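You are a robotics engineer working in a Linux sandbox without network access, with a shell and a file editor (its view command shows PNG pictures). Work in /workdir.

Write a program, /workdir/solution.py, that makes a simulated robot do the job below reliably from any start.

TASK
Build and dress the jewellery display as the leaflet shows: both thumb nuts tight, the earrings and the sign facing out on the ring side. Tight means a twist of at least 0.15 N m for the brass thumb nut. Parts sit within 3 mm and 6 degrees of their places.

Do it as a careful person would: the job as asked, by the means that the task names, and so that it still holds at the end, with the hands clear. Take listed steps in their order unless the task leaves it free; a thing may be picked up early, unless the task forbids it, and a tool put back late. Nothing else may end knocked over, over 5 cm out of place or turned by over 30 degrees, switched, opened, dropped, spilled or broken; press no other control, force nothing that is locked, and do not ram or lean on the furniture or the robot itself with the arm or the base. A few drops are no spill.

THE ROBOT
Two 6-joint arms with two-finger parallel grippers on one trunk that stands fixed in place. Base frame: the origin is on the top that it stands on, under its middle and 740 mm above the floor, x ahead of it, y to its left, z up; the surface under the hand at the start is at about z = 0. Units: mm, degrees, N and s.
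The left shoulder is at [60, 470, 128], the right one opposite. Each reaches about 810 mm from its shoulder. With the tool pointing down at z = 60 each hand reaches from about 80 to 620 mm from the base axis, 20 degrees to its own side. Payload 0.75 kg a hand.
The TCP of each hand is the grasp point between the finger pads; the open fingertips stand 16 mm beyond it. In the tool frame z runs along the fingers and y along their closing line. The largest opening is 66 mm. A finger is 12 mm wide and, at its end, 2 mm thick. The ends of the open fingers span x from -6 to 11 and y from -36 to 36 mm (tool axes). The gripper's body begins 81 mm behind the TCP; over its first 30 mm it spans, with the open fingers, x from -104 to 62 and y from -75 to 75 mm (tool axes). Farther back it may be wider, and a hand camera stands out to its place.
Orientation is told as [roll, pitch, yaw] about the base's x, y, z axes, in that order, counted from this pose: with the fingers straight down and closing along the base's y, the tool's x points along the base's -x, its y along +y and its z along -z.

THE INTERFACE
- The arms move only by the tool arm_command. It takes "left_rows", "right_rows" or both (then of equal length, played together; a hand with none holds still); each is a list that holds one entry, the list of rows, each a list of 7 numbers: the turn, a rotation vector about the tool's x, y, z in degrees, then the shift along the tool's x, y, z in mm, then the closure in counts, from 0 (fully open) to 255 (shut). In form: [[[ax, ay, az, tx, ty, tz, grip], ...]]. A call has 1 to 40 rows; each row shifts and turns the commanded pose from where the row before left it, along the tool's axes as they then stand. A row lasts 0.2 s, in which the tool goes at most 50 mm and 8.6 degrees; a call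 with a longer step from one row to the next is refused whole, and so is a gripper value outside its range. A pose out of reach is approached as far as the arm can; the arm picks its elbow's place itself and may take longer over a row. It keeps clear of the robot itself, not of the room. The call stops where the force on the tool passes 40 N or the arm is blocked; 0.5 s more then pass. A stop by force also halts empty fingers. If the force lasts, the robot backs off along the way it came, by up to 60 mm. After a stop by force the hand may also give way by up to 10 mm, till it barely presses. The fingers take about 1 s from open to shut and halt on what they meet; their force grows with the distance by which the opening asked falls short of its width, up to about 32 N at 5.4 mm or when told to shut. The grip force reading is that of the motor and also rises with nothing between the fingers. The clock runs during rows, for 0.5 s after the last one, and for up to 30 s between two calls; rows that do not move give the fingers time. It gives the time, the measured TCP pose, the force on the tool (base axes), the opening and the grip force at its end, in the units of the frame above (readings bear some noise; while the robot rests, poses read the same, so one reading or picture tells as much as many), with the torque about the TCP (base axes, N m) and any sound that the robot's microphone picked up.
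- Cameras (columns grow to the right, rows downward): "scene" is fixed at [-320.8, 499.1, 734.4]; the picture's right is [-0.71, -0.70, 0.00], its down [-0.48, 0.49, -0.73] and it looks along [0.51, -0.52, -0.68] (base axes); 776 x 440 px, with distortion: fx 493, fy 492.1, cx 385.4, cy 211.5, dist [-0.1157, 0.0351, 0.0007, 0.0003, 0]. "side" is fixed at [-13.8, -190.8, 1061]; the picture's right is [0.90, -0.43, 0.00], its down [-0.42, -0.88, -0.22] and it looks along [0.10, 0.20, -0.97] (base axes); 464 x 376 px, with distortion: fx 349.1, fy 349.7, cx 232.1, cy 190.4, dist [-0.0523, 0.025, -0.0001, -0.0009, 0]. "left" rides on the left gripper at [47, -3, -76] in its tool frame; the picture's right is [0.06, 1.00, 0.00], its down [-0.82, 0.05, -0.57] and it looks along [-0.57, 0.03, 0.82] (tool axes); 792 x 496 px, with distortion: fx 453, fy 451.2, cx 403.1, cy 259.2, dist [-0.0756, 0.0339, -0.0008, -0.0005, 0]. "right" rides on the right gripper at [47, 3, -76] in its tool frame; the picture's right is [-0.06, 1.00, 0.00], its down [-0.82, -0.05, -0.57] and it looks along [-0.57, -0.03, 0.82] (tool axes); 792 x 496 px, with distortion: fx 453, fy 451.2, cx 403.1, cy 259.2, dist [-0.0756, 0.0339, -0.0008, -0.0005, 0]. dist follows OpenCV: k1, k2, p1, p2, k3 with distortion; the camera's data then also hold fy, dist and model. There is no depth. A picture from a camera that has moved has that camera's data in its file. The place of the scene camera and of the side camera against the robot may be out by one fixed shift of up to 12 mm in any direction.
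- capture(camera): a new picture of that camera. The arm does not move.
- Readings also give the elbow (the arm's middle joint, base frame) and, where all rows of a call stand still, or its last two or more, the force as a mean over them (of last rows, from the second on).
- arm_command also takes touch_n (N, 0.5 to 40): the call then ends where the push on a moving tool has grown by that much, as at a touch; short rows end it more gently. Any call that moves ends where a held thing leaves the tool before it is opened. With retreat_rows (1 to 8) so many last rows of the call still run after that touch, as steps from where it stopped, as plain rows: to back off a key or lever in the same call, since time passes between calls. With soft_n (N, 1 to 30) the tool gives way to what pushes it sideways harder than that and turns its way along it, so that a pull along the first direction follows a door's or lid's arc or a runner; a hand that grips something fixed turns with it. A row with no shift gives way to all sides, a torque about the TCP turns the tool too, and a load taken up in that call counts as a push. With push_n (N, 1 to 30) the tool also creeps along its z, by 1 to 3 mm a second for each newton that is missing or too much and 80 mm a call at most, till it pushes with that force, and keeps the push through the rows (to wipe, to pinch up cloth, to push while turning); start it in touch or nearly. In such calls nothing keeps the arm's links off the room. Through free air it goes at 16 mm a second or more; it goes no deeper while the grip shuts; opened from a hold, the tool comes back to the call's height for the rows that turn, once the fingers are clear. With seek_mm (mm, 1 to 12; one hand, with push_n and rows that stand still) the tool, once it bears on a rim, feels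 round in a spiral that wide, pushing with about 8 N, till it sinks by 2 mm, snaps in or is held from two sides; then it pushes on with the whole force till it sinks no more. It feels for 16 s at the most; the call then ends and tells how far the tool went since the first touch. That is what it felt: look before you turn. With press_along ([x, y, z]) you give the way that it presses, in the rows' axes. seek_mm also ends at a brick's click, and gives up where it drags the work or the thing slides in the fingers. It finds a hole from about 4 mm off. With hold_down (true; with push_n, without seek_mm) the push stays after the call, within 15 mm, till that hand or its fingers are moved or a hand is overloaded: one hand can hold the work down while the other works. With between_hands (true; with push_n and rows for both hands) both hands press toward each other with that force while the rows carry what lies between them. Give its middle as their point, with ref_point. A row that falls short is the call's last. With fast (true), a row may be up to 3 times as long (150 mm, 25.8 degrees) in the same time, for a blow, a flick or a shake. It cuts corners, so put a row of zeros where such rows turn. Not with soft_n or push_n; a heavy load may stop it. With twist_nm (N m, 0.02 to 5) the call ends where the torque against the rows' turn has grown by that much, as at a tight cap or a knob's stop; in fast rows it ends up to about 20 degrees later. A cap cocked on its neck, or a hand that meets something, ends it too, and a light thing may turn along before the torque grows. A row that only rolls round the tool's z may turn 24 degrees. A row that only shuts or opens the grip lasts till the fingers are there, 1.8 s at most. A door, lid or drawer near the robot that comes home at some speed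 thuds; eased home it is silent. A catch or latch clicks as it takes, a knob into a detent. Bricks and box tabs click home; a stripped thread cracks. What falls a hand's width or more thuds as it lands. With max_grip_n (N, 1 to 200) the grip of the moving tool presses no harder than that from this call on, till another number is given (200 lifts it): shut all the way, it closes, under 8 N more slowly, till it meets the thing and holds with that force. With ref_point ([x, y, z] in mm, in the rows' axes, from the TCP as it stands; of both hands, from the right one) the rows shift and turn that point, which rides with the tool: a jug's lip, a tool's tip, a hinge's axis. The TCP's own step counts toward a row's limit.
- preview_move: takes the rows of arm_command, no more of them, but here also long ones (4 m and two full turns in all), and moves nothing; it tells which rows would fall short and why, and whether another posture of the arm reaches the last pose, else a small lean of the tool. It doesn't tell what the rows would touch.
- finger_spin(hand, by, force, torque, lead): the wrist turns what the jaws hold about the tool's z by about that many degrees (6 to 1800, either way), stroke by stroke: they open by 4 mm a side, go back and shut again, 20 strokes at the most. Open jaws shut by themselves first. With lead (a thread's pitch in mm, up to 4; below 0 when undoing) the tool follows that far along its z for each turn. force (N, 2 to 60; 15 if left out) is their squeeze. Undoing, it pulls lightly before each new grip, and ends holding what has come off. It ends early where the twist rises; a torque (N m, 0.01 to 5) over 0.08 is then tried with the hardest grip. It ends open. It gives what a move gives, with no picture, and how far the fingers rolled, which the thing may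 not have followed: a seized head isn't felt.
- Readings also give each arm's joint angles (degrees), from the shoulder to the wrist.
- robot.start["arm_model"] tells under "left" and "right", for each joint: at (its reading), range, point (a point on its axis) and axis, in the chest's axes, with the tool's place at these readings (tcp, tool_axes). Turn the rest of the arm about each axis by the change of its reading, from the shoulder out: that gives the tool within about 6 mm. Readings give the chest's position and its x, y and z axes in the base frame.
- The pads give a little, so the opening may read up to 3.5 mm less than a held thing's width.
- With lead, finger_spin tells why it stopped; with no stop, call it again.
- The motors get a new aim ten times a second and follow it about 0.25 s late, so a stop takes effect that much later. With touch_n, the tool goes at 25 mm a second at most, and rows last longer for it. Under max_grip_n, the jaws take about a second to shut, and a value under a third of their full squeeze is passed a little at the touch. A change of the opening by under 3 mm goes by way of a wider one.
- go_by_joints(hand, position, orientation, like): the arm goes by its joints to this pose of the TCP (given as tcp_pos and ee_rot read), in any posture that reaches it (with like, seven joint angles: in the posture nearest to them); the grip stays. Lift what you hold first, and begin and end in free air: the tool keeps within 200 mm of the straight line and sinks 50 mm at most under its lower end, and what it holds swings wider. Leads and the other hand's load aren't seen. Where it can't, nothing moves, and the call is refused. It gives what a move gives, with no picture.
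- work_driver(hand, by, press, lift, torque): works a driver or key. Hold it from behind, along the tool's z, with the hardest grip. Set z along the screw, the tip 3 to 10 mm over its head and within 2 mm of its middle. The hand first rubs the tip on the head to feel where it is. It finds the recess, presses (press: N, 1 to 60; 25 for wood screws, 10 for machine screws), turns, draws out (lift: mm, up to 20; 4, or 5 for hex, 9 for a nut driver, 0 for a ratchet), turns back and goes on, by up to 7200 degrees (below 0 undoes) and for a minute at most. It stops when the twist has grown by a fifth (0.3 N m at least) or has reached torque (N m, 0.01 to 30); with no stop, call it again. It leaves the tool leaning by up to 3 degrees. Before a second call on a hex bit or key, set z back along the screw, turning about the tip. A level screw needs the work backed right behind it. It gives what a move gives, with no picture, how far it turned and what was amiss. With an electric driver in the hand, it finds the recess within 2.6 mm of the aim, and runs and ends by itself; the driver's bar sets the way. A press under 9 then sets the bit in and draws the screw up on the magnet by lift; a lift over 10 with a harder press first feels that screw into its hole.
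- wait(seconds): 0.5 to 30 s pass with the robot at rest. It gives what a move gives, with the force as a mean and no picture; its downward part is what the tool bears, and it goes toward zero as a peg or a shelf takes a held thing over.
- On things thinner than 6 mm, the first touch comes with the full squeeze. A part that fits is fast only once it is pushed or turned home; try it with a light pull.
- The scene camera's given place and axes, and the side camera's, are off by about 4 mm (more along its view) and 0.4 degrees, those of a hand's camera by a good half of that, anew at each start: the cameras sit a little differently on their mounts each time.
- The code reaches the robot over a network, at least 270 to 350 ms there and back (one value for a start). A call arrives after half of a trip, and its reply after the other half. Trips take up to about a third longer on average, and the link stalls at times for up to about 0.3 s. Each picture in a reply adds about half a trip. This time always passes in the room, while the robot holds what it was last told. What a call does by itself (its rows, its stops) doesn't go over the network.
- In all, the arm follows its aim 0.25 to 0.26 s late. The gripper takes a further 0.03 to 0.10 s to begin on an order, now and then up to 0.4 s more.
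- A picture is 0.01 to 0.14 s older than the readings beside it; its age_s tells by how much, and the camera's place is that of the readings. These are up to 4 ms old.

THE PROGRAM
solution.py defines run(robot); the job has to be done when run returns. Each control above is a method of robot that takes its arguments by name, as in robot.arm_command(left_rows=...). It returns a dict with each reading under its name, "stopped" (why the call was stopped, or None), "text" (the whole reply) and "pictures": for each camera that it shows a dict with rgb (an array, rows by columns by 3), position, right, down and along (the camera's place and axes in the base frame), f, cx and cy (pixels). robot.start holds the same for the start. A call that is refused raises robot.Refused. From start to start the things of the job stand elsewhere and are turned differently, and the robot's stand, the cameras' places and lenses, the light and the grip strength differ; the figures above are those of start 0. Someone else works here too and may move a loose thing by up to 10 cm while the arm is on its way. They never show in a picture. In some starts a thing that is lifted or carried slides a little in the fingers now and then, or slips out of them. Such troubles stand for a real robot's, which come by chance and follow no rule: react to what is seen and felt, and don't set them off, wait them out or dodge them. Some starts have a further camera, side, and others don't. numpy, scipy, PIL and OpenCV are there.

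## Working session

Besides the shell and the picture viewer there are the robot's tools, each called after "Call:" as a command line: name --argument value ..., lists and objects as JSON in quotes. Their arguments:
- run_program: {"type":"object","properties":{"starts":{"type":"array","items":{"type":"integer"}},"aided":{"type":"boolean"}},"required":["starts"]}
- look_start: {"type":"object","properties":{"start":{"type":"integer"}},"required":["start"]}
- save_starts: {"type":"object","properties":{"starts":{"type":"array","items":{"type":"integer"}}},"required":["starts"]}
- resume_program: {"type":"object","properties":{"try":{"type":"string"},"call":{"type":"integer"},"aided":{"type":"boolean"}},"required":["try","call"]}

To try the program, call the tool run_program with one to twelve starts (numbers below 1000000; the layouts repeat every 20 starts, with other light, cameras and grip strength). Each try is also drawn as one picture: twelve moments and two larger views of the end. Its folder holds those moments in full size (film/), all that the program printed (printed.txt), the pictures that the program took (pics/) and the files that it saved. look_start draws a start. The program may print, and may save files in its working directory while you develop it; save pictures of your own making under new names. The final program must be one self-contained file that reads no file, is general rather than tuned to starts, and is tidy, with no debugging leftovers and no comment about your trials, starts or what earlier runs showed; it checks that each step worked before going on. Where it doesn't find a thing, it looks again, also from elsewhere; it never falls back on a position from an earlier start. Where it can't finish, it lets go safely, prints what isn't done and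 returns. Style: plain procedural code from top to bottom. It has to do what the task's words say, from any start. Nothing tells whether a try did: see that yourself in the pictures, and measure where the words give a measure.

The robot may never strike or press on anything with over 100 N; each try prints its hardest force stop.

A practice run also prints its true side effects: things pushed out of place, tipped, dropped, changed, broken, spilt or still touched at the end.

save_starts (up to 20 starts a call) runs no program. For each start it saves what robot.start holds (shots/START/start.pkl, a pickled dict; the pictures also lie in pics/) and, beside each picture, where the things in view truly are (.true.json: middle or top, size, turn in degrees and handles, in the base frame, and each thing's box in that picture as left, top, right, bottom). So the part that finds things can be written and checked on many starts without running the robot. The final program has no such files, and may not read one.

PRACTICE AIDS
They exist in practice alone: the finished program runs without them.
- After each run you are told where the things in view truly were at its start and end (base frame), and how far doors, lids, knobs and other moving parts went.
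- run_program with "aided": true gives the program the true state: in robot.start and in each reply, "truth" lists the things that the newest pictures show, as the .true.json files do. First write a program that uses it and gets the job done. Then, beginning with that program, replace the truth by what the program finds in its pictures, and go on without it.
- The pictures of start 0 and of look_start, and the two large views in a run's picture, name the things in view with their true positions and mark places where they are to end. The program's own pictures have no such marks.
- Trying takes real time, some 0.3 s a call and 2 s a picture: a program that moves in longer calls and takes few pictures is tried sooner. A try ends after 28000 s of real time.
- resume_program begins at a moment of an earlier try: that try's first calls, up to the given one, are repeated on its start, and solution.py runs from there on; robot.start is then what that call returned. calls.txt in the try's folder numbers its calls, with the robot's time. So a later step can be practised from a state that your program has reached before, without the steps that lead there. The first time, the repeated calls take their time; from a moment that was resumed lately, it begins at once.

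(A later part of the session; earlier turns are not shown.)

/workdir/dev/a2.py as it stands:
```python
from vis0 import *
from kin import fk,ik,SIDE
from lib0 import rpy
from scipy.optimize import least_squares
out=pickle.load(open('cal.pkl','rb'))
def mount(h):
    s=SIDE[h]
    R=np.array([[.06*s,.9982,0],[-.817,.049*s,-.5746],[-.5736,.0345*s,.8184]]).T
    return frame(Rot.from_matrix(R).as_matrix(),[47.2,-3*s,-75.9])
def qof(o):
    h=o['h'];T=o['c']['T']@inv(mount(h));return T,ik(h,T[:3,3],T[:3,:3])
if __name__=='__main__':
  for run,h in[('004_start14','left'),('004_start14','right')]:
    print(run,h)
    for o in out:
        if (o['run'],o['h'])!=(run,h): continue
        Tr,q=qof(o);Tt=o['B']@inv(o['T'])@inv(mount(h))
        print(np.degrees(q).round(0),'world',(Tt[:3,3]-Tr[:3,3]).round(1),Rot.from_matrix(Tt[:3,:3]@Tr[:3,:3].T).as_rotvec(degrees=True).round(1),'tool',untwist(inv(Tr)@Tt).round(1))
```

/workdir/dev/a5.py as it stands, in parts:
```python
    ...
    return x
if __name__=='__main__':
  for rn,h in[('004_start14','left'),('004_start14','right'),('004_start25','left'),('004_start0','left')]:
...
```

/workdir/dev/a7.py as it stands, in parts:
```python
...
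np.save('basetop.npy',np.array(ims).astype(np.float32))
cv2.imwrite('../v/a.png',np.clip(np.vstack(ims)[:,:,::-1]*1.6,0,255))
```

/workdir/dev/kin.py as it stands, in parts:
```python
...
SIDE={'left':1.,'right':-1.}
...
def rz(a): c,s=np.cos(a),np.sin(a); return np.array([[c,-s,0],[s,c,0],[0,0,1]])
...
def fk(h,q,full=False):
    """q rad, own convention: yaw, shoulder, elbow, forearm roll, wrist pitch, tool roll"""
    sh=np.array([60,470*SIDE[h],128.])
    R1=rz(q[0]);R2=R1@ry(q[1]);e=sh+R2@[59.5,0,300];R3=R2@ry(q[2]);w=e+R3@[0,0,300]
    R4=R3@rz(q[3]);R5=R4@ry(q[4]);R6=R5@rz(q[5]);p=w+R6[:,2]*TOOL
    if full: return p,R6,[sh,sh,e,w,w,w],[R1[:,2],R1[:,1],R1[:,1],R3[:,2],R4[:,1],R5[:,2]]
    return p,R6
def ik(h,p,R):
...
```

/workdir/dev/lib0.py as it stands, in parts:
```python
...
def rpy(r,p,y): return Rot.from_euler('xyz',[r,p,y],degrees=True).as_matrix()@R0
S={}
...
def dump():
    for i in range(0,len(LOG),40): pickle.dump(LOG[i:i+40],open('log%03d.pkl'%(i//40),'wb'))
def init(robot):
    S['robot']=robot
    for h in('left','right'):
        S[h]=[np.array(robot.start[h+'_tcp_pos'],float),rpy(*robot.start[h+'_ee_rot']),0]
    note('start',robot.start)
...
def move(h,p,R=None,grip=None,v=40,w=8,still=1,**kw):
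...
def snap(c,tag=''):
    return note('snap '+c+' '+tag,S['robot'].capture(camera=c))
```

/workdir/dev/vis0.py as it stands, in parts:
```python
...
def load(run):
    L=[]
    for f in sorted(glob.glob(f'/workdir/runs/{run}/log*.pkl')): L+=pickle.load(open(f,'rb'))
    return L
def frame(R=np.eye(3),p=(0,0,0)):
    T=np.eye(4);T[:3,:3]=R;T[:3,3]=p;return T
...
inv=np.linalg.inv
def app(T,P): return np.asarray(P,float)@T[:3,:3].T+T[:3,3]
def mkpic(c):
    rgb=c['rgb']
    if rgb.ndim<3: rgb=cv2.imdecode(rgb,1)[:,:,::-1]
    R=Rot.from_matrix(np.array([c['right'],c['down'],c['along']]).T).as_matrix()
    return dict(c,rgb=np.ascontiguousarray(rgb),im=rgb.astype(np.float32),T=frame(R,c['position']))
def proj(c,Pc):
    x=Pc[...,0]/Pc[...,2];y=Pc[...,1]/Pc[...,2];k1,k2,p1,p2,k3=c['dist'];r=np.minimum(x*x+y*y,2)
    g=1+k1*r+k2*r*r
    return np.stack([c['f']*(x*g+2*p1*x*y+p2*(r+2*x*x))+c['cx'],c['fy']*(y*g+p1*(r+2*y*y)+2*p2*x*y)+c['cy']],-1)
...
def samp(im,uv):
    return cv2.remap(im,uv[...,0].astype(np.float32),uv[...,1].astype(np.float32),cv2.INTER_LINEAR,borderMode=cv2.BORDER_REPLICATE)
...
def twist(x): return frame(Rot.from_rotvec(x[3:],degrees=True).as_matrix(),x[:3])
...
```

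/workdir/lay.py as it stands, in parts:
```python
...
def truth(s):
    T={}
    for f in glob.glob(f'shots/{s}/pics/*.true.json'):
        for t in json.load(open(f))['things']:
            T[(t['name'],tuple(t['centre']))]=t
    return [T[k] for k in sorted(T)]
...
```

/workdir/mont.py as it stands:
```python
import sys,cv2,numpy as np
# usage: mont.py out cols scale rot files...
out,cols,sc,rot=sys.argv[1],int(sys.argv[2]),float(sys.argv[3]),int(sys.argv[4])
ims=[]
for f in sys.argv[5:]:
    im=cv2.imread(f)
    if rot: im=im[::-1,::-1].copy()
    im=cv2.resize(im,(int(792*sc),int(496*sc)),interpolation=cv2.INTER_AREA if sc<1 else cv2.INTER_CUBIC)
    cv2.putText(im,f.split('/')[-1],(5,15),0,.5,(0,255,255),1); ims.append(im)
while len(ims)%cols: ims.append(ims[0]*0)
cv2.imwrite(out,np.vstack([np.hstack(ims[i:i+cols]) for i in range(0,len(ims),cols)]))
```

View /workdir/v/a.png

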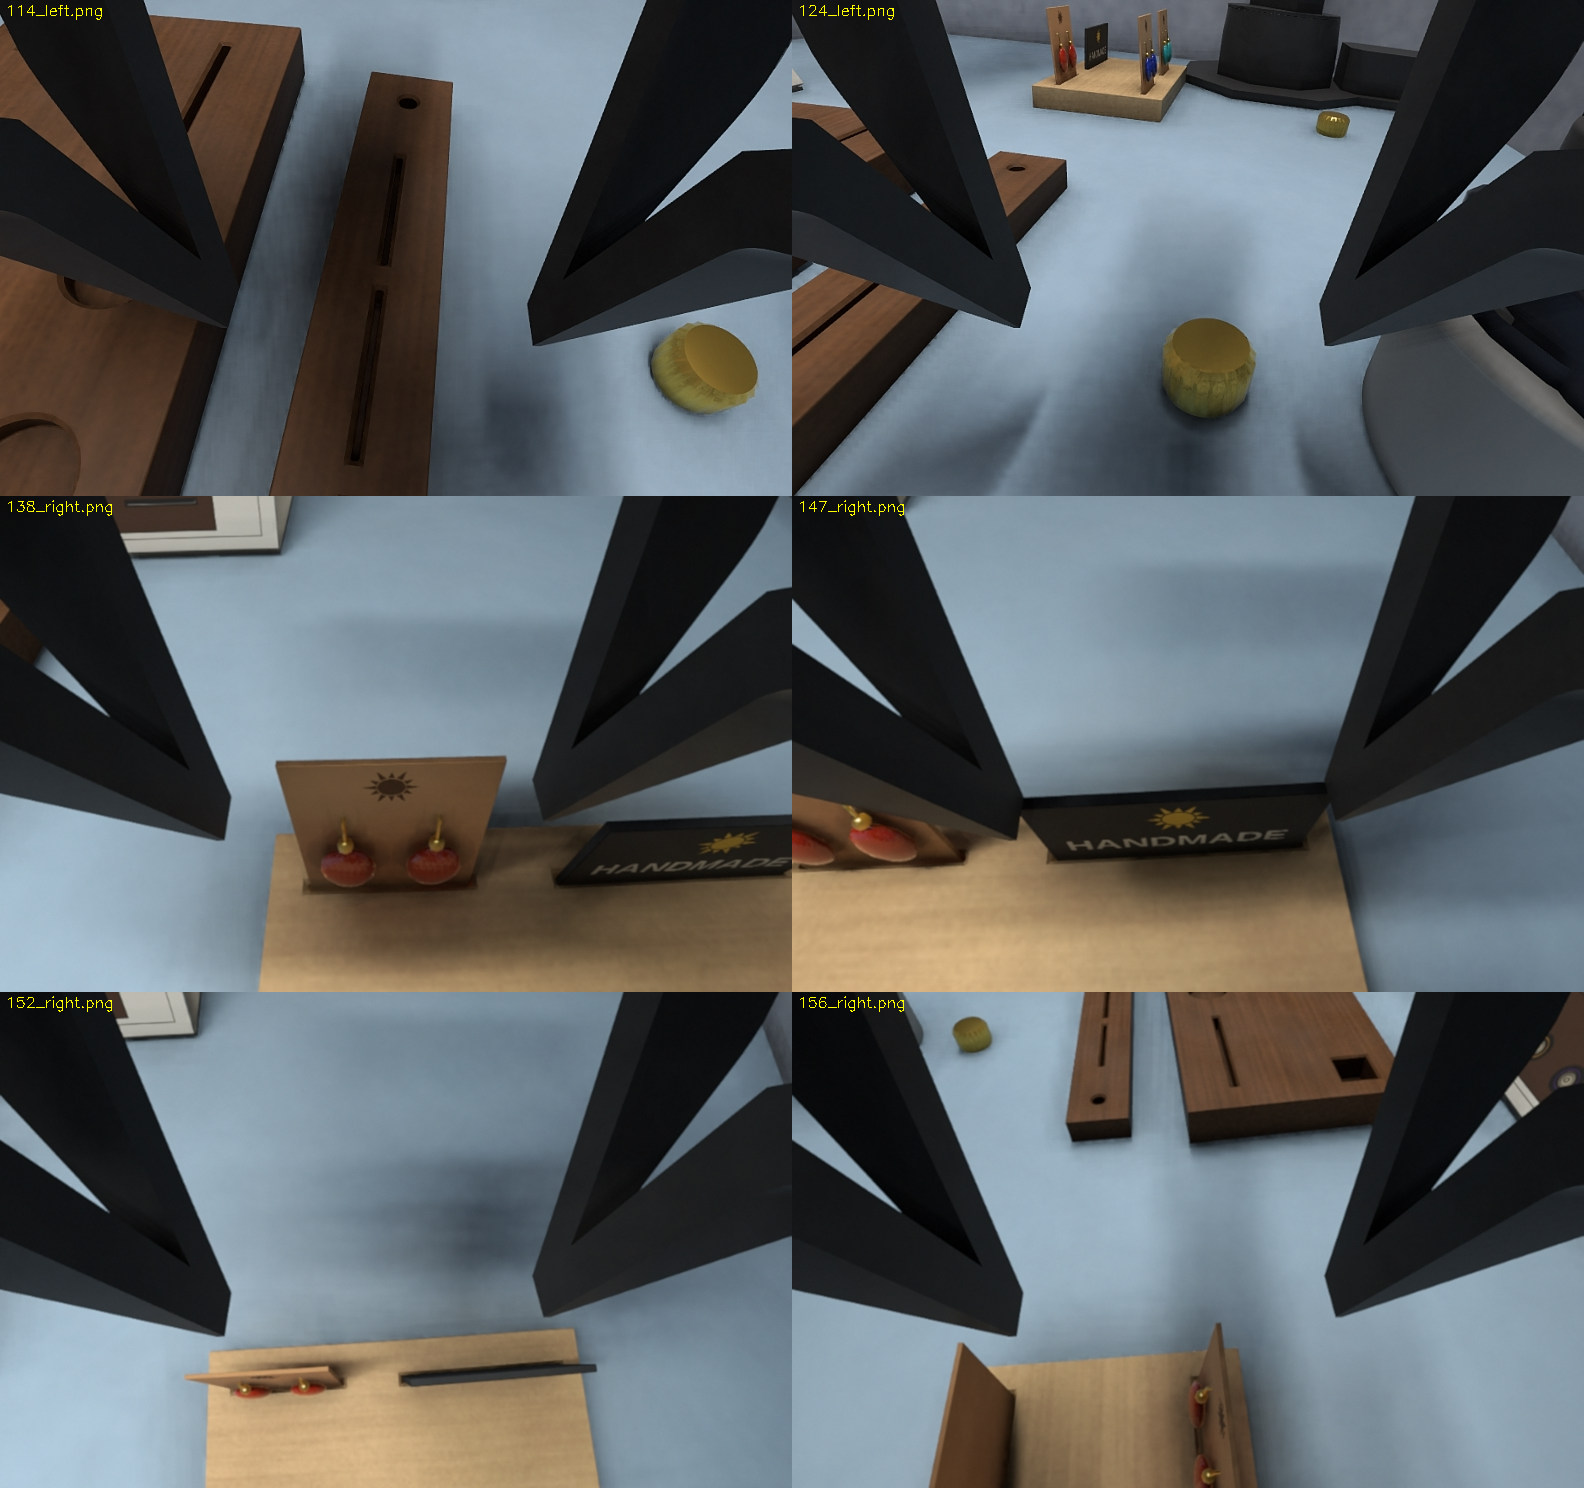

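Call:
run_program --starts '[25]'

```text
start 25: the program crashed; ended at 174 s after 75 calls; force stops 0; side effects: none; picture: runs/006_start25/film.png
truly, at the start (base frame, mm): display base middle [380.0, 30.0, 13.0], turned -97.0 degrees; square post middle [446.0, 247.0, 60.0], turned -120.0 degrees; square post middle [418.0, -159.0, 60.0], turned -94.0 degrees; slotted shelf middle [240.0, 20.0, 8.0], turned -86.0 degrees; ring cone middle [175.0, 229.0, 27.0], turned -163.0 degrees; jade ring middle [375.0, 229.0, 5.0], turned -46.0 degrees; ring cone middle [442.0, 325.0, 27.0], turned -27.0 degrees; amber ring middle [288.0, 323.0, 5.0], turned 14.0 degrees; ring cone middle [253.0, 192.0, 27.0], turned -8.0 degrees; amethyst ring middle [265.0, 243.0, 5.0], turned 121.0 degrees; turquoise earring card middle [299.0, -377.0, 41.0], turned -85.0 degrees; carnelian earring card middle [362.0, -287.0, 41.0], turned -85.0 degrees; lapis earring card middle [292.0, -293.0, 41.0], turned -85.0 degrees; small sign middle [368.0, -371.0, 31.0], turned -85.0 degrees; brass thumb nut middle [150.0, 25.0, 8.0], turned -126.0 degrees; brass thumb nut middle [549.0, -249.0, 8.0], turned -108.0 degrees
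truly, at the end (base frame, mm): display base middle [380.0, 30.0, 13.0], turned -97.0 degrees; square post middle [446.0, 247.0, 60.0], turned -120.0 degrees; square post middle [418.0, -159.0, 60.0], turned -94.0 degrees; slotted shelf middle [240.0, 20.0, 8.0], turned -86.0 degrees; ring cone middle [175.0, 229.0, 27.0], turned -163.0 degrees; jade ring middle [375.0, 229.0, 5.0], turned -46.0 degrees; ring cone middle [442.0, 325.0, 27.0], turned -27.0 degrees; amber ring middle [288.0, 323.0, 5.0], turned 14.0 degrees; ring cone middle [253.0, 192.0, 27.0], turned -8.0 degrees; amethyst ring middle [265.0, 243.0, 5.0], turned 121.0 degrees; turquoise earring card middle [299.0, -377.0, 41.0], turned -85.0 degrees; carnelian earring card middle [362.0, -287.0, 41.0], turned -85.0 degrees; lapis earring card middle [292.0, -293.0, 41.0], turned -85.0 degrees; small sign middle [368.0, -371.0, 31.0], turned -85.0 degrees; brass thumb nut middle [150.0, 25.0, 8.0], turned -126.0 degrees; brass thumb nut middle [549.0, -249.0, 8.0], turned -108.0 degrees
Traceback (most recent call last):
  File "solution.py", line 87, in run
    note(name,robot.arm_command(**{h+'_rows':[jrows(h,[q0[h]+dq+a*D for a in pat],name)] for h in SIDE}))
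              ~~~~~~~~~~~~~~~~~^^^^^^^^^^^^^^^^^^^^^^^^^^^^^^^^^^^^^^^^^^^^^^^^^^^^^^^^^^^^^^^^^^^^^^^^^
Refused: row 2 steps farther than a row can; nothing moved
```

```bash
cd /workdir/dev; cat > a9.py <<'E'
from a3 import *
import sys
L=load(sys.argv[1])
for h in SIDE:
  for tag in dict.fromkeys(d['tag'] for d in L[3:]):
    E=[];J=[]
    for d in L:
        if d['tag']!=tag: continue
        q=ik(h,*d['cmd'][h]);m=np.array(d[h+'_joint angles'])[[0,1,3,4,5,6]]*[-SIDE[h],1,1,-SIDE[h],1,-SIDE[h]]
        E.append((d[h+'_tcp_pos']-d['cmd'][h][0])@rz(q[0]));J.append(m-np.degrees(q))
    print(h,tag,np.mean(E,0),'sd',np.std(E,0),'  J',np.mean(J,0),np.std(J,0))
E
python3 a9.py 006_start25
```

```text
left none [-1.35  1.06  0.96] sd [0.84 0.87 1.71]   J [-0.03 -0.27  0.24  0.37  0.06 -0.15] [0.12 0.16 0.19 0.17 0.19 0.18]
left d1 [-0.18  0.43 -1.15] sd [0.94 1.15 1.16]   J [-0.04  0.07  0.14  0.25 -0.05 -0.  ] [0.15 0.12 0.24 0.06 0.23 0.11]
left d2 [-0.48  0.12 -3.21] sd [0.81 0.61 1.04]   J [-0.08  0.21  0.3   0.24 -0.11 -0.12] [0.08 0.12 0.13 0.07 0.17 0.11]
left step [-0.16  3.52  6.34] sd [0.73 0.61 0.62]   J [ 0.27 -0.67 -0.18  0.41  0.16  0.22] [0.09 0.16 0.28 0.1  0.18 0.14]
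left ramp [0.49 3.27 3.83] sd [0.46 0.46 0.66]   J [ 0.23 -0.51  0.02  0.4  -0.24  0.17] [0.06 0.12 0.12 0.08 0.14 0.14]
left long [-0.34  0.16 -2.27] sd [0.85 0.76 1.16]   J [-0.08  0.09  0.28  0.2  -0.19 -0.15] [0.1  0.11 0.2  0.06 0.24 0.1 ]
right none [-0.73  0.74  1.84] sd [0.99 0.98 1.92]   J [ 0.01 -0.23 -0.    0.23  0.21 -0.14] [0.12 0.19 0.2  0.15 0.23 0.19]
right d1 [ 0.03  0.18 -0.18] sd [0.81 1.01 0.94]   J [-0.08  0.08 -0.07  0.24  0.13 -0.12] [0.13 0.15 0.18 0.1  0.17 0.11]
right d2 [ 0.06 -0.22 -2.19] sd [0.59 0.83 0.82]   J [-0.13  0.32 -0.04  0.2   0.15 -0.22] [0.14 0.12 0.16 0.13 0.19 0.13]
right step [1.26 2.39 5.55] sd [0.67 0.79 0.98]   J [ 0.15 -0.38 -0.5   0.34  0.16  0.1 ] [0.13 0.11 0.27 0.14 0.21 0.14]
right ramp [1.28 1.75 5.89] sd [0.43 0.52 0.65]   J [ 0.08 -0.38 -0.56  0.35  0.21  0.05] [0.07 0.12 0.2  0.1  0.17 0.1 ]
right long [-0.06 -0.53 -0.38] sd [0.71 0.46 0.84]   J [-0.16  0.04  0.01  0.21  0.06 -0.22] [0.06 0.14 0.16 0.06 0.15 0.09]
```

```bash
cd /workdir; cat > dev/e5.py <<'E'
def run(robot):
    init(robot)
    try:
        move('right',[380,-250,200],rpy(0,0,20))
        move('left',[250,640,130],rpy(0,20,40),still=2)
        for g in(0,60,110,150,185,215,240,255):
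            r=move('left',S['left'][0],grip=g,still=2);snap('left');print(g,r['left_width'],r['left_gripper_force'],end='; ')
        move('left',[330,110,200],rpy(0,0,-90),grip=0)
        move('right',[330,-90,250],rpy(0,-50,90),still=3)
        for y in(-90,0,-45,90):
            move('left',[330,110,200],rpy(0,0,y),still=2);snap('right')
        move('left',[330,110,200],rpy(0,0,90),grip=240,still=2);snap('right')
    finally: dump()
E
cat dev/lib0.py dev/kin.py dev/e5.py > solution.py
```

```text
(no output)
```

Call:
run_program --starts '[25]' --aided true

```text
start 25: the program ran to its end; ended at 47 s after 30 calls; force stops 0; side effects: none; picture: runs/007_start25/film.png
truly, at the start (base frame, mm): display base middle [380.0, 30.0, 13.0], turned -97.0 degrees; square post middle [446.0, 247.0, 60.0], turned -120.0 degrees; square post middle [418.0, -159.0, 60.0], turned -94.0 degrees; slotted shelf middle [240.0, 20.0, 8.0], turned -86.0 degrees; ring cone middle [175.0, 229.0, 27.0], turned -163.0 degrees; jade ring middle [375.0, 229.0, 5.0], turned -46.0 degrees; ring cone middle [442.0, 325.0, 27.0], turned -27.0 degrees; amber ring middle [288.0, 323.0, 5.0], turned 14.0 degrees; ring cone middle [253.0, 192.0, 27.0], turned -8.0 degrees; amethyst ring middle [265.0, 243.0, 5.0], turned 121.0 degrees; turquoise earring card middle [299.0, -377.0, 41.0], turned -85.0 degrees; carnelian earring card middle [362.0, -287.0, 41.0], turned -85.0 degrees; lapis earring card middle [292.0, -293.0, 41.0], turned -85.0 degrees; small sign middle [368.0, -371.0, 31.0], turned -85.0 degrees; brass thumb nut middle [150.0, 25.0, 8.0], turned -126.0 degrees; brass thumb nut middle [549.0, -249.0, 8.0], turned -108.0 degrees
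truly, at the end (base frame, mm): display base middle [380.0, 30.0, 13.0], turned -97.0 degrees; square post middle [446.0, 247.0, 60.0], turned -120.0 degrees; square post middle [418.0, -159.0, 60.0], turned -94.0 degrees; slotted shelf middle [240.0, 20.0, 8.0], turned -86.0 degrees; ring cone middle [175.0, 229.0, 27.0], turned -163.0 degrees; jade ring middle [375.0, 229.0, 5.0], turned -46.0 degrees; ring cone middle [442.0, 325.0, 27.0], turned -27.0 degrees; amber ring middle [288.0, 323.0, 5.0], turned 14.0 degrees; ring cone middle [253.0, 192.0, 27.0], turned -8.0 degrees; amethyst ring middle [265.0, 243.0, 5.0], turned 121.0 degrees; turquoise earring card middle [299.0, -377.0, 41.0], turned -85.0 degrees; carnelian earring card middle [362.0, -287.0, 41.0], turned -85.0 degrees; lapis earring card middle [292.0, -293.0, 41.0], turned -85.0 degrees; small sign middle [368.0, -371.0, 31.0], turned -85.0 degrees; brass thumb nut middle [150.0, 25.0, 8.0], turned -126.0 degrees; brass thumb nut middle [549.0, -249.0, 8.0], turned -108.0 degrees
0 66.0 0.0; 60 50.2 0.1; 110 37.9 0.0; 150 27.0 0.0; 185 18.0 0.0; 215 9.7 0.0; 240 4.1 0.1; 255 0.1 18.9;
```

```bash
cd /workdir/dev; cat > a10.py <<'E'
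from a5 import *
X={}
for rn,h in[('004_start25','left'),('004_start25','right'),('004_start0','left'),('004_start0','right'),('004_start14','left'),('004_start14','right')]:
    X[rn[4:],h]=run([o for o in out if (o['run'],o['h'])==(rn,h)],'')
pickle.dump(X,open('X.pkl','wb'))
E
python3 a10.py; cat > a11.py <<'E'
from a2 import *
X=pickle.load(open('X.pkl','rb'))
def tool(st,h,T):
    q=ik(h,T[:3,3],T[:3,:3])+np.radians(X[st,h][:6]);p,R=fk(h,q);return frame(R,p)
def cam(st,h,c): return tool(st,h,c['T']@inv(mount(h)))@twist(X[st,h][18:24])@mount(h)
def ortho(c,C,T,a,b,ra,rb,k,grid=20):
    """picture resampled on the plane of T spanned by axes a,b"""
    ga,gb=np.meshgrid(np.arange(*ra,1/k),np.arange(*rb,np.sign(rb[1]-rb[0])/k));P=np.zeros(ga.shape+(3,));P[...,a]=ga;P[...,b]=gb
    im=samp(c['rgb'],proj(c,app(inv(C)@T,P)))[:,:,::-1];im=(255*(im/255)**.6).astype(np.uint8).copy()
    o=im.copy()
    for v in range(-300,300,grid):
        x=int((v-ra[0])*k);y=int((v-rb[0])*k*np.sign(rb[1]-rb[0]))
        cv2.line(o,(x,0),(x,3000),(0,0,255),1);cv2.line(o,(0,y),(3000,y),(0,0,255),1)
    im=cv2.addWeighted(im,.7,o,.3,0)
    for v in range(-300,300,grid):
        x=int((v-ra[0])*k);y=int((v-rb[0])*k*np.sign(rb[1]-rb[0]))
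        cv2.putText(im,str(v),(x,12),0,.35,(0,255,255));cv2.putText(im,str(v),(0,y),0,.35,(0,255,255))
    return im
if __name__=='__main__':
    L=load('007_start25');ims=[]
    idx=[i for i,d in enumerate(L) if i and 'right' in d['pictures']]
    for i,a in zip([idx[k] for k in(0,1,3,4)],(1,0,1,1)):
        c=mkpic(L[i]['pictures']['right']);r=L[i-1]
        T=tool('start25','left',frame(rpy(*r['left_ee_rot']),r['left_tcp_pos']))
        ims.append(ortho(c,cam('start25','right',c),T,a,2,(-140,120),(-200,30),3));print(inv(T)@cam('start25','right',c)[:,3])
    cv2.imwrite('../v/a.png',np.vstack([np.hstack(ims[:2]),np.hstack(ims[2:])]))
E
python3 a11.py; cd ..; python3 mont.py v/b.png 3 .66 1 $(ls runs/007_start25/pics/*_left.png | sed -n '2p;3p;4p;5p;6p;8p')
```

```text
 med px 0.157 off [ 0.56  0.13  0.19 -0.24  1.06 -0.07] mount [ 0.54  0.2   0.49 -0.24  0.04 -0.  ] B [-1.75 -1.74  0.42] dims [ 0.    0.   -0.01 -0.18  0.  ]
 med px 0.2 off [ 0.56 -0.14 -0.   -0.3  -1.52 -0.88] mount [ 0.28 -0.8  -0.92 -0.25 -0.17 -0.  ] B [-2.02  1.03  0.35] dims [ 0.    0.   -0.02 -0.05  0.  ]
 med px 0.217 off [ 1.71 -0.48 -0.11 -4.11  1.03 -1.2 ] mount [-0.9  -1.27  0.91  0.37 -0.08 -0.01] B [1.33 0.55 0.24] dims [ 0.    0.    0.8  -0.06  0.  ]
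 med px 0.119 off [ 0.56  0.07  0.01 -1.89  0.28 -0.65] mount [-2.84 -3.35  2.87 -0.24  0.07 -0.  ] B [-0.17  0.09 -0.05] dims [ 0.    0.    1.98 -0.01  0.  ]
 med px 0.232 off [-0.3   0.39 -0.03  4.07  2.89  3.38] mount [-0.9   2.02 -5.33  0.29  0.16  0.02] B [-5.59 -3.6   1.29] dims [ 0.    0.   -0.96 -0.05  0.  ]
 med px 0.161 off [-1.49 -0.27  0.27  2.    2.11  0.34] mount [-0.61  0.62  0.95 -0.05 -0.    0.  ] B [ 1.5  -0.73 -0.43] dims [ 0.    0.    0.08 -0.2   0.  ]
[-295.64  -11.46  -68.97    1.  ]
[   6.26 -295.18  -71.73    1.  ]
[293.75   6.74 -69.99   1.  ]
[293.85   6.05 -69.99   1.  ]
```

View /workdir/v/a.png

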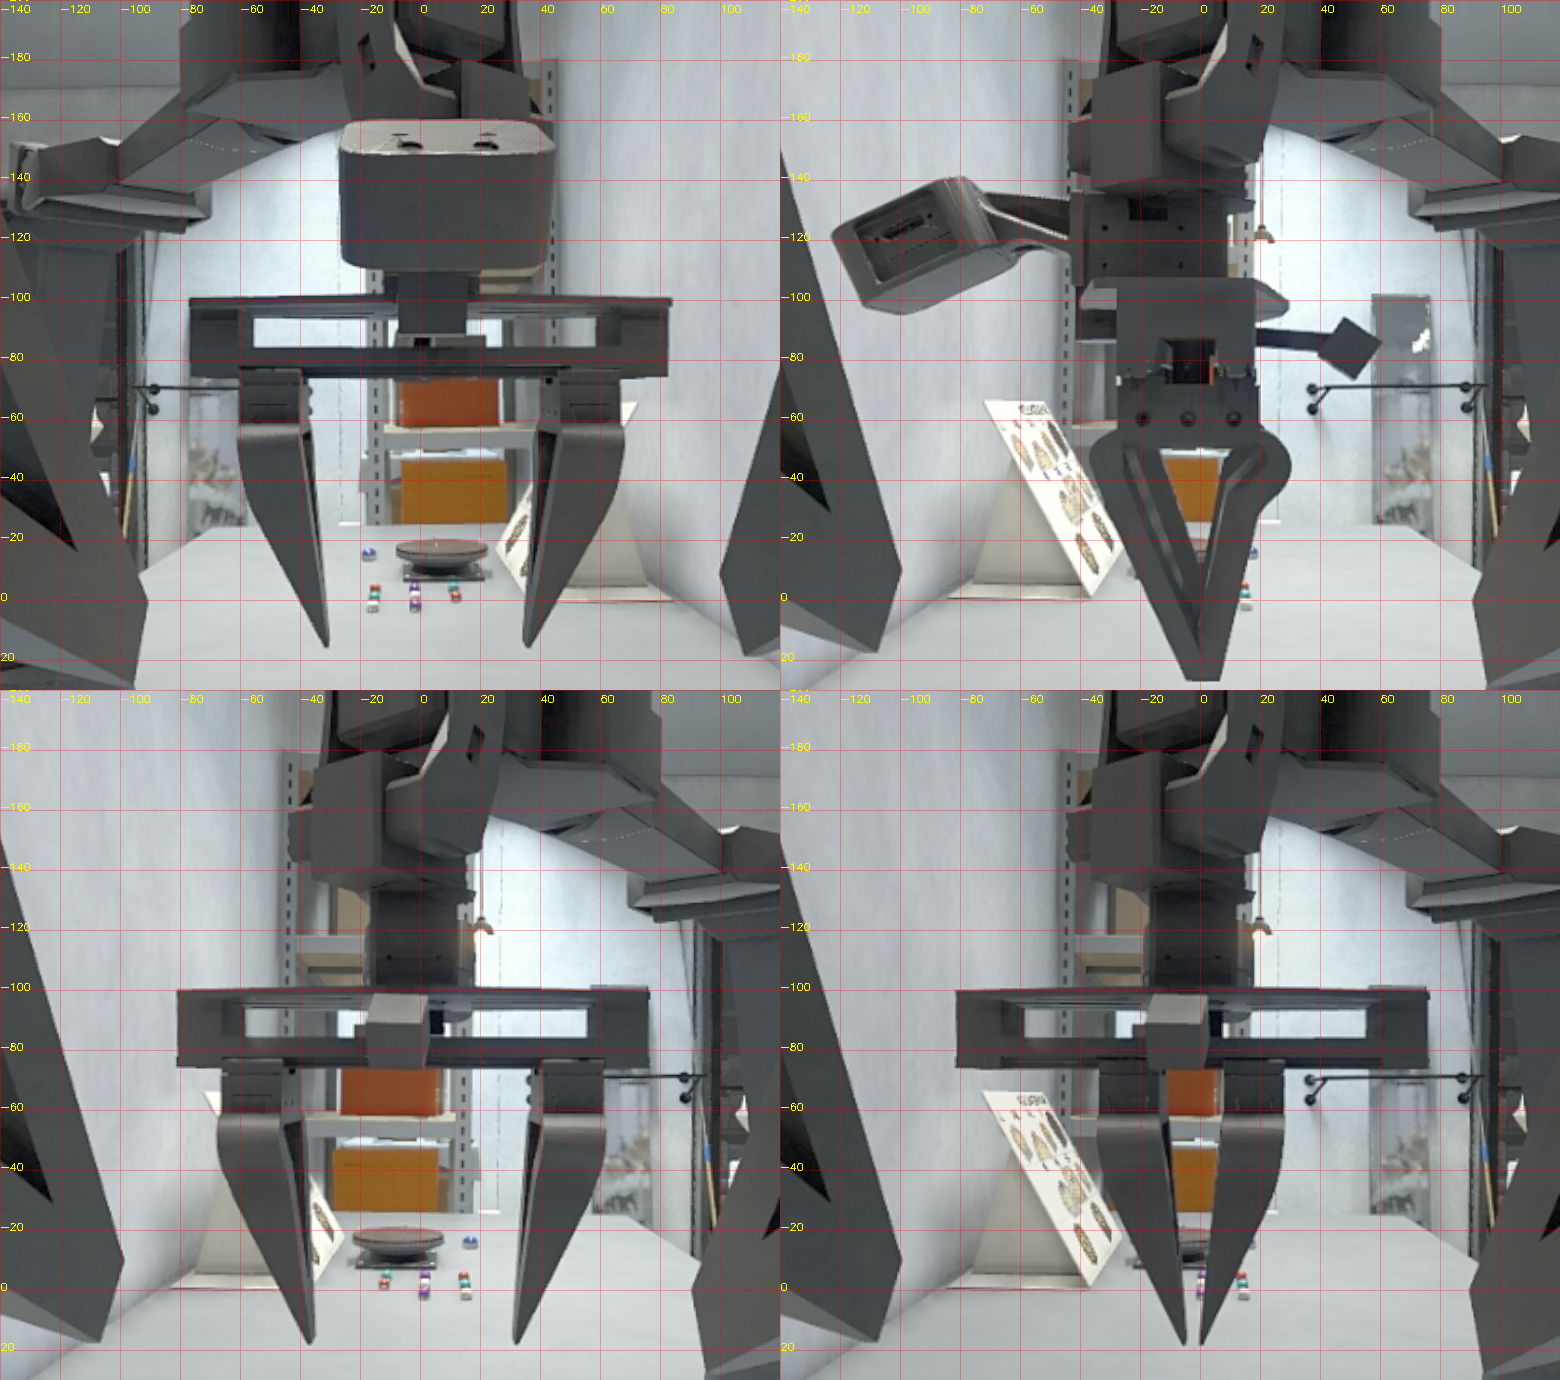

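View /workdir/v/b.png

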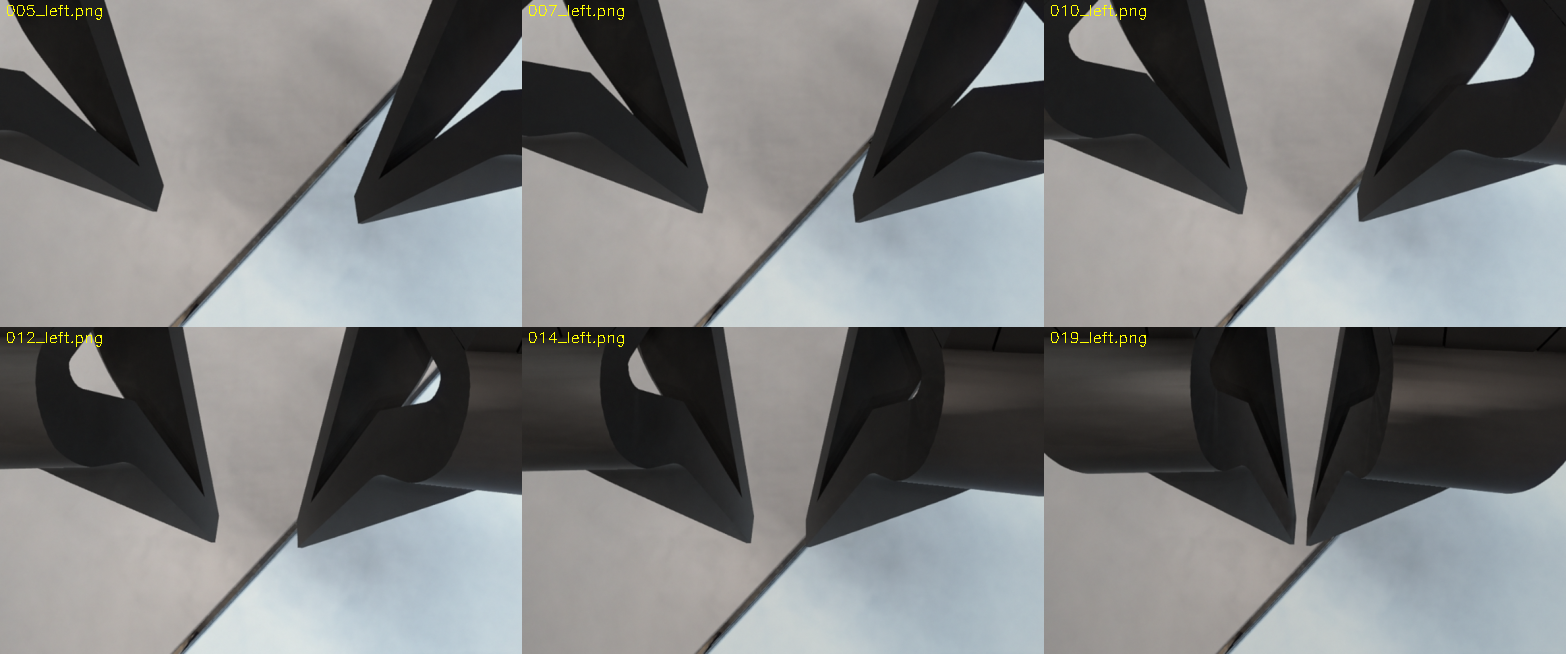

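```bash
cd /workdir/dev; cat > s1.py <<'E'
from a2 import *
import itertools
h='right'
O=[o for o in out if o['h']==h]
fm=cv2.dilate((np.max([o['c']['rgb'].max(2) for o in O if o['run']=='004_start14'],0)<95).astype(np.uint8),np.ones((41,41),np.uint8))
c=O[0]['c']
gx,gy=np.meshgrid(np.arange(-30,621,25),np.arange(-560,61,25));G=np.c_[gx.ravel(),gy.ravel()]
d=np.hypot(G[:,0]-60,G[:,1]+470);G=G[(d>130)&(np.hypot(*G.T)>70)&(d<700)&~((G[:,0]<100)&(G[:,1]<-380))]
def vis(C,z):
    Pc=app(inv(C),np.c_[G,np.full(len(G),z)]);uv=proj(c,Pc)
    return (Pc[:,2]>50)&(uv>15).all(1)&(uv<[777,481]).all(1)&(samp(fm,uv[None])[0]==0)&(np.linalg.norm(Pc,axis=1)<520)
cands=[]
for x,y,z,yaw,tilt in itertools.product(range(120,441,40),range(-460,-19,40),(230,270),range(-40,181,20),(0,-12,-24)):
    R=rpy(0,-tilt,yaw);p=np.array([x,y,z]);q=ik(h,p,R)
    if q is None: continue
    qd=np.degrees(q)
    if not(qd[2]>28 and qd[4]<120 and abs(qd[5])<100 and (300*np.sin(-q[1])+20)*np.sin(q[0])+50*abs(np.cos(q[0]))<95): continue
    if np.hypot(x,y)<220: continue
    C=frame(R,p)@mount(h);cands.append(((x,y,z,yaw,tilt),vis(C,0)&vis(C,50),qd))
V=np.array([v for _,v,_ in cands]).astype(int);print(V.shape)
val=np.array([0,1,1.5,1.7,1.75]+[1.75]*9)
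for n in(4,5):
    sel=list(np.random.default_rng(0).integers(0,len(V),n))
    for it in range(6):
        for k in range(n):
            cnt=V[sel].sum(0)-V[sel[k]];sel[k]=np.argmax(val[cnt+V].sum(1))
    cnt=V[sel].sum(0);print(n,np.bincount(cnt))
    for s in sel: print(cands[s][0],cands[s][2].round())
    print(G[cnt==0].tolist())
E
python3 s1.py; cat > s2.py <<'E'
import sys,os;os.chdir('/workdir');sys.path.insert(0,'.')
from lay import truth
from kin import *
def mintilt(h,p,ax=None):
    sh=np.array([60,470*SIDE[h],128.]);d=(p-sh)*[1,1,0];d/=np.linalg.norm(d)
    if ax is not None: d=ax*np.sign(ax@d)
    for t in range(0,70):
        w=p-200*(d*np.sin(np.radians(t))-np.array([0,0,np.cos(np.radians(t))]))
        if np.linalg.norm(w-sh)<601: return t
    return 99
for s in range(20):
    T=truth(s);b=[t for t in T if 'base' in t['name']][0];R=rz(np.radians(b['yaw']));c=np.array(b['centre'])*[1,1,0];W=lambda *p:c+R@p
    print(s,'cone L',[mintilt('left',W(x,-34,75)) for x in(-100,-45,10)],'ring L',[mintilt('left',W(x,-34,95)) for x in(-100,-45,10)],'sign R',mintilt('right',W(82,-34,80),R[:,0]),'nut',[min(mintilt(h,W(x,36,150)) for h in SIDE) for x in(-112,112)],'shelf',[mintilt(h,W(0,36,152),R[:,0]) for h in SIDE],'card R',[mintilt('right',W(x,36,195),R[:,0]) for x in(-54,0,54)],'L',[mintilt('left',W(x,36,195),R[:,0]) for x in(-54,0,54)],'turq',[t['centre'][:2] for t in T if 'turq' in t['name']][0])
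E
python3 s2.py
```

```text
(3326, 570)
4 [ 70 266 223  11]
(280, -260, 270, 140, -12) [ 52. -10.  94. -12.  96. -90.]
(320, -300, 270, 0, -12) [ 29.  -2.  85.   6. 107.  31.]
(240, -420, 270, 0, -12) [ 13. -24. 107.   3. 109.  13.]
(240, -20, 270, -20, -12) [ 63.  32.  35.  13. 114.  88.]
[[270, -560], [370, -560], [570, -560], [595, -560], [620, -560], [570, -535], [595, -535], [620, -535], [570, -510], [595, -510], [620, -510], [-30, -360], [145, -360], [-30, -335], [-5, -335], [20, -335], [45, -335], [70, -335], [95, -335], [120, -335], [145, -335], [170, -335], [-30, -310], [-5, -310], [20, -310], [45, -310], [70, -310], [95, -310], [120, -310], [145, -310], [170, -310], [-30, -285], [-5, -285], [20, -285], [45, -285], [70, -285], [95, -285], [120, -285], [145, -285], [-30, -260], [-5, -260], [20, -260], [45, -260], [70, -260], [95, -260], [-30, -235], [-5, -235], [20, -235], [570, -135], [-30, -110], [570, -110], [595, -110], [620, -110], [-30, -85], [570, -85], [595, -85], [620, -85], [595, -60], [620, -60], [595, -35], [70, 15], [70, 40], [95, 40], [320, 40], [345, 40], [370, 40], [395, 40], [420, 40], [445, 40], [470, 40]]
5 [ 44 214 215  81  13   3]
(280, -260, 270, 140, -12) [ 52. -10.  94. -12.  96. -90.]
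(280, -420, 270, 0, -12) [ 11. -17. 101.   2. 108.  11.]
(400, -300, 270, 60, -12) [ 30.  12.  67.  -6. 111. -32.]
(240, -260, 270, 100, -12) [ 55. -10.  94.  -9. 105. -46.]
(320, -420, 270, 60, -12) [ 17. -12.  96.  -8. 105. -45.]
[[170, -560], [195, -560], [320, -560], [345, -560], [370, -560], [395, -560], [620, -560], [195, -535], [295, -535], [320, -535], [345, -535], [370, -535], [620, -535], [195, -510], [620, -510], [195, -485], [620, -485], [195, -460], [620, -460], [-30, -360], [620, -360], [-30, -335], [-5, -335], [620, -335], [-30, -310], [-5, -310], [620, -310], [-30, -285], [-30, -260], [70, -260], [95, -260], [-30, -235], [-5, -235], [20, -235], [-30, -110], [-30, -85], [370, -60], [370, -35], [595, -35], [570, -10], [520, 15], [545, 15], [495, 40], [520, 40]]
0 cone L [0, 0, 0] ring L [0, 0, 0] sign R 0 nut [0, 0] shelf [0, 0] card R [20, 5, 0] L [0, 0, 15] turq [172.0, -377.0]
1 cone L [0, 0, 0] ring L [0, 0, 0] sign R 0 nut [0, 0] shelf [13, 22] card R [42, 29, 15] L [6, 20, 33] turq [388.0, -405.0]
2 cone L [0, 0, 0] ring L [0, 0, 0] sign R 0 nut [0, 0] shelf [0, 0] card R [16, 2, 0] L [0, 0, 14] turq [228.0, -273.0]
3 cone L [0, 0, 0] ring L [0, 0, 0] sign R 0 nut [0, 0] shelf [20, 0] card R [13, 0, 0] L [13, 26, 39] turq [304.0, -372.0]
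4 cone L [0, 0, 9] ring L [0, 0, 11] sign R 0 nut [0, 0] shelf [29, 0] card R [18, 4, 0] L [21, 34, 48] turq [241.0, -374.0]
5 cone L [0, 0, 0] ring L [0, 0, 0] sign R 0 nut [0, 0] shelf [5, 17] card R [36, 23, 9] L [0, 13, 26] turq [299.0, -377.0]
6 cone L [0, 0, 0] ring L [0, 0, 0] sign R 0 nut [0, 0] shelf [17, 22] card R [42, 29, 15] L [10, 24, 37] turq [261.0, -302.0]
7 cone L [0, 0, 0] ring L [0, 0, 0] sign R 0 nut [0, 0] shelf [10, 18] card R [38, 24, 10] L [3, 17, 30] turq [257.0, -333.0]
8 cone L [0, 0, 0] ring L [0, 0, 0] sign R 0 nut [0, 0] shelf [8, 4] card R [24, 11, 0] L [0, 14, 28] turq [271.0, -329.0]
9 cone L [0, 0, 7] ring L [0, 0, 8] sign R 0 nut [0, 0] shelf [29, 11] card R [31, 18, 4] L [22, 35, 49] turq [343.0, -434.0]
10 cone L [0, 1, 13] ring L [0, 3, 15] sign R 0 nut [8, 0] shelf [41, 13] card R [33, 20, 6] L [34, 47, 62] turq [319.0, -455.0]
11 cone L [31, 16, 2] ring L [32, 18, 3] sign R 37 nut [0, 0] shelf [5, 0] card R [0, 8, 21] L [25, 11, 0] turq [194.0, -346.0]
12 cone L [0, 0, 2] ring L [0, 0, 3] sign R 0 nut [0, 0] shelf [21, 6] card R [27, 13, 0] L [13, 27, 40] turq [404.0, -423.0]
13 cone L [0, 0, 11] ring L [0, 0, 13] sign R 0 nut [0, 0] shelf [29, 0] card R [20, 7, 0] L [20, 34, 48] turq [354.0, -349.0]
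14 cone L [0, 0, 0] ring L [0, 0, 0] sign R 0 nut [0, 0] shelf [0, 10] card R [30, 16, 1] L [0, 0, 2] turq [191.0, -365.0]
15 cone L [0, 0, 3] ring L [0, 0, 5] sign R 0 nut [0, 0] shelf [24, 11] card R [30, 17, 3] L [17, 30, 44] turq [175.0, -282.0]
16 cone L [0, 0, 0] ring L [0, 0, 0] sign R 0 nut [0, 0] shelf [6, 1] card R [22, 8, 0] L [0, 13, 26] turq [282.0, -322.0]
17 cone L [0, 0, 12] ring L [0, 0, 13] sign R 0 nut [0, 0] shelf [31, 21] card R [41, 29, 16] L [22, 36, 51] turq [245.0, -425.0]
18 cone L [0, 0, 0] ring L [0, 0, 0] sign R 0 nut [0, 0] shelf [26, 21] card R [40, 26, 13] L [21, 33, 46] turq [259.0, -320.0]
19 cone L [16, 3, 0] ring L [17, 4, 0] sign R 26 nut [0, 0] shelf [0, 0] card R [0, 6, 20] L [8, 0, 0] turq [198.0, -315.0]
```

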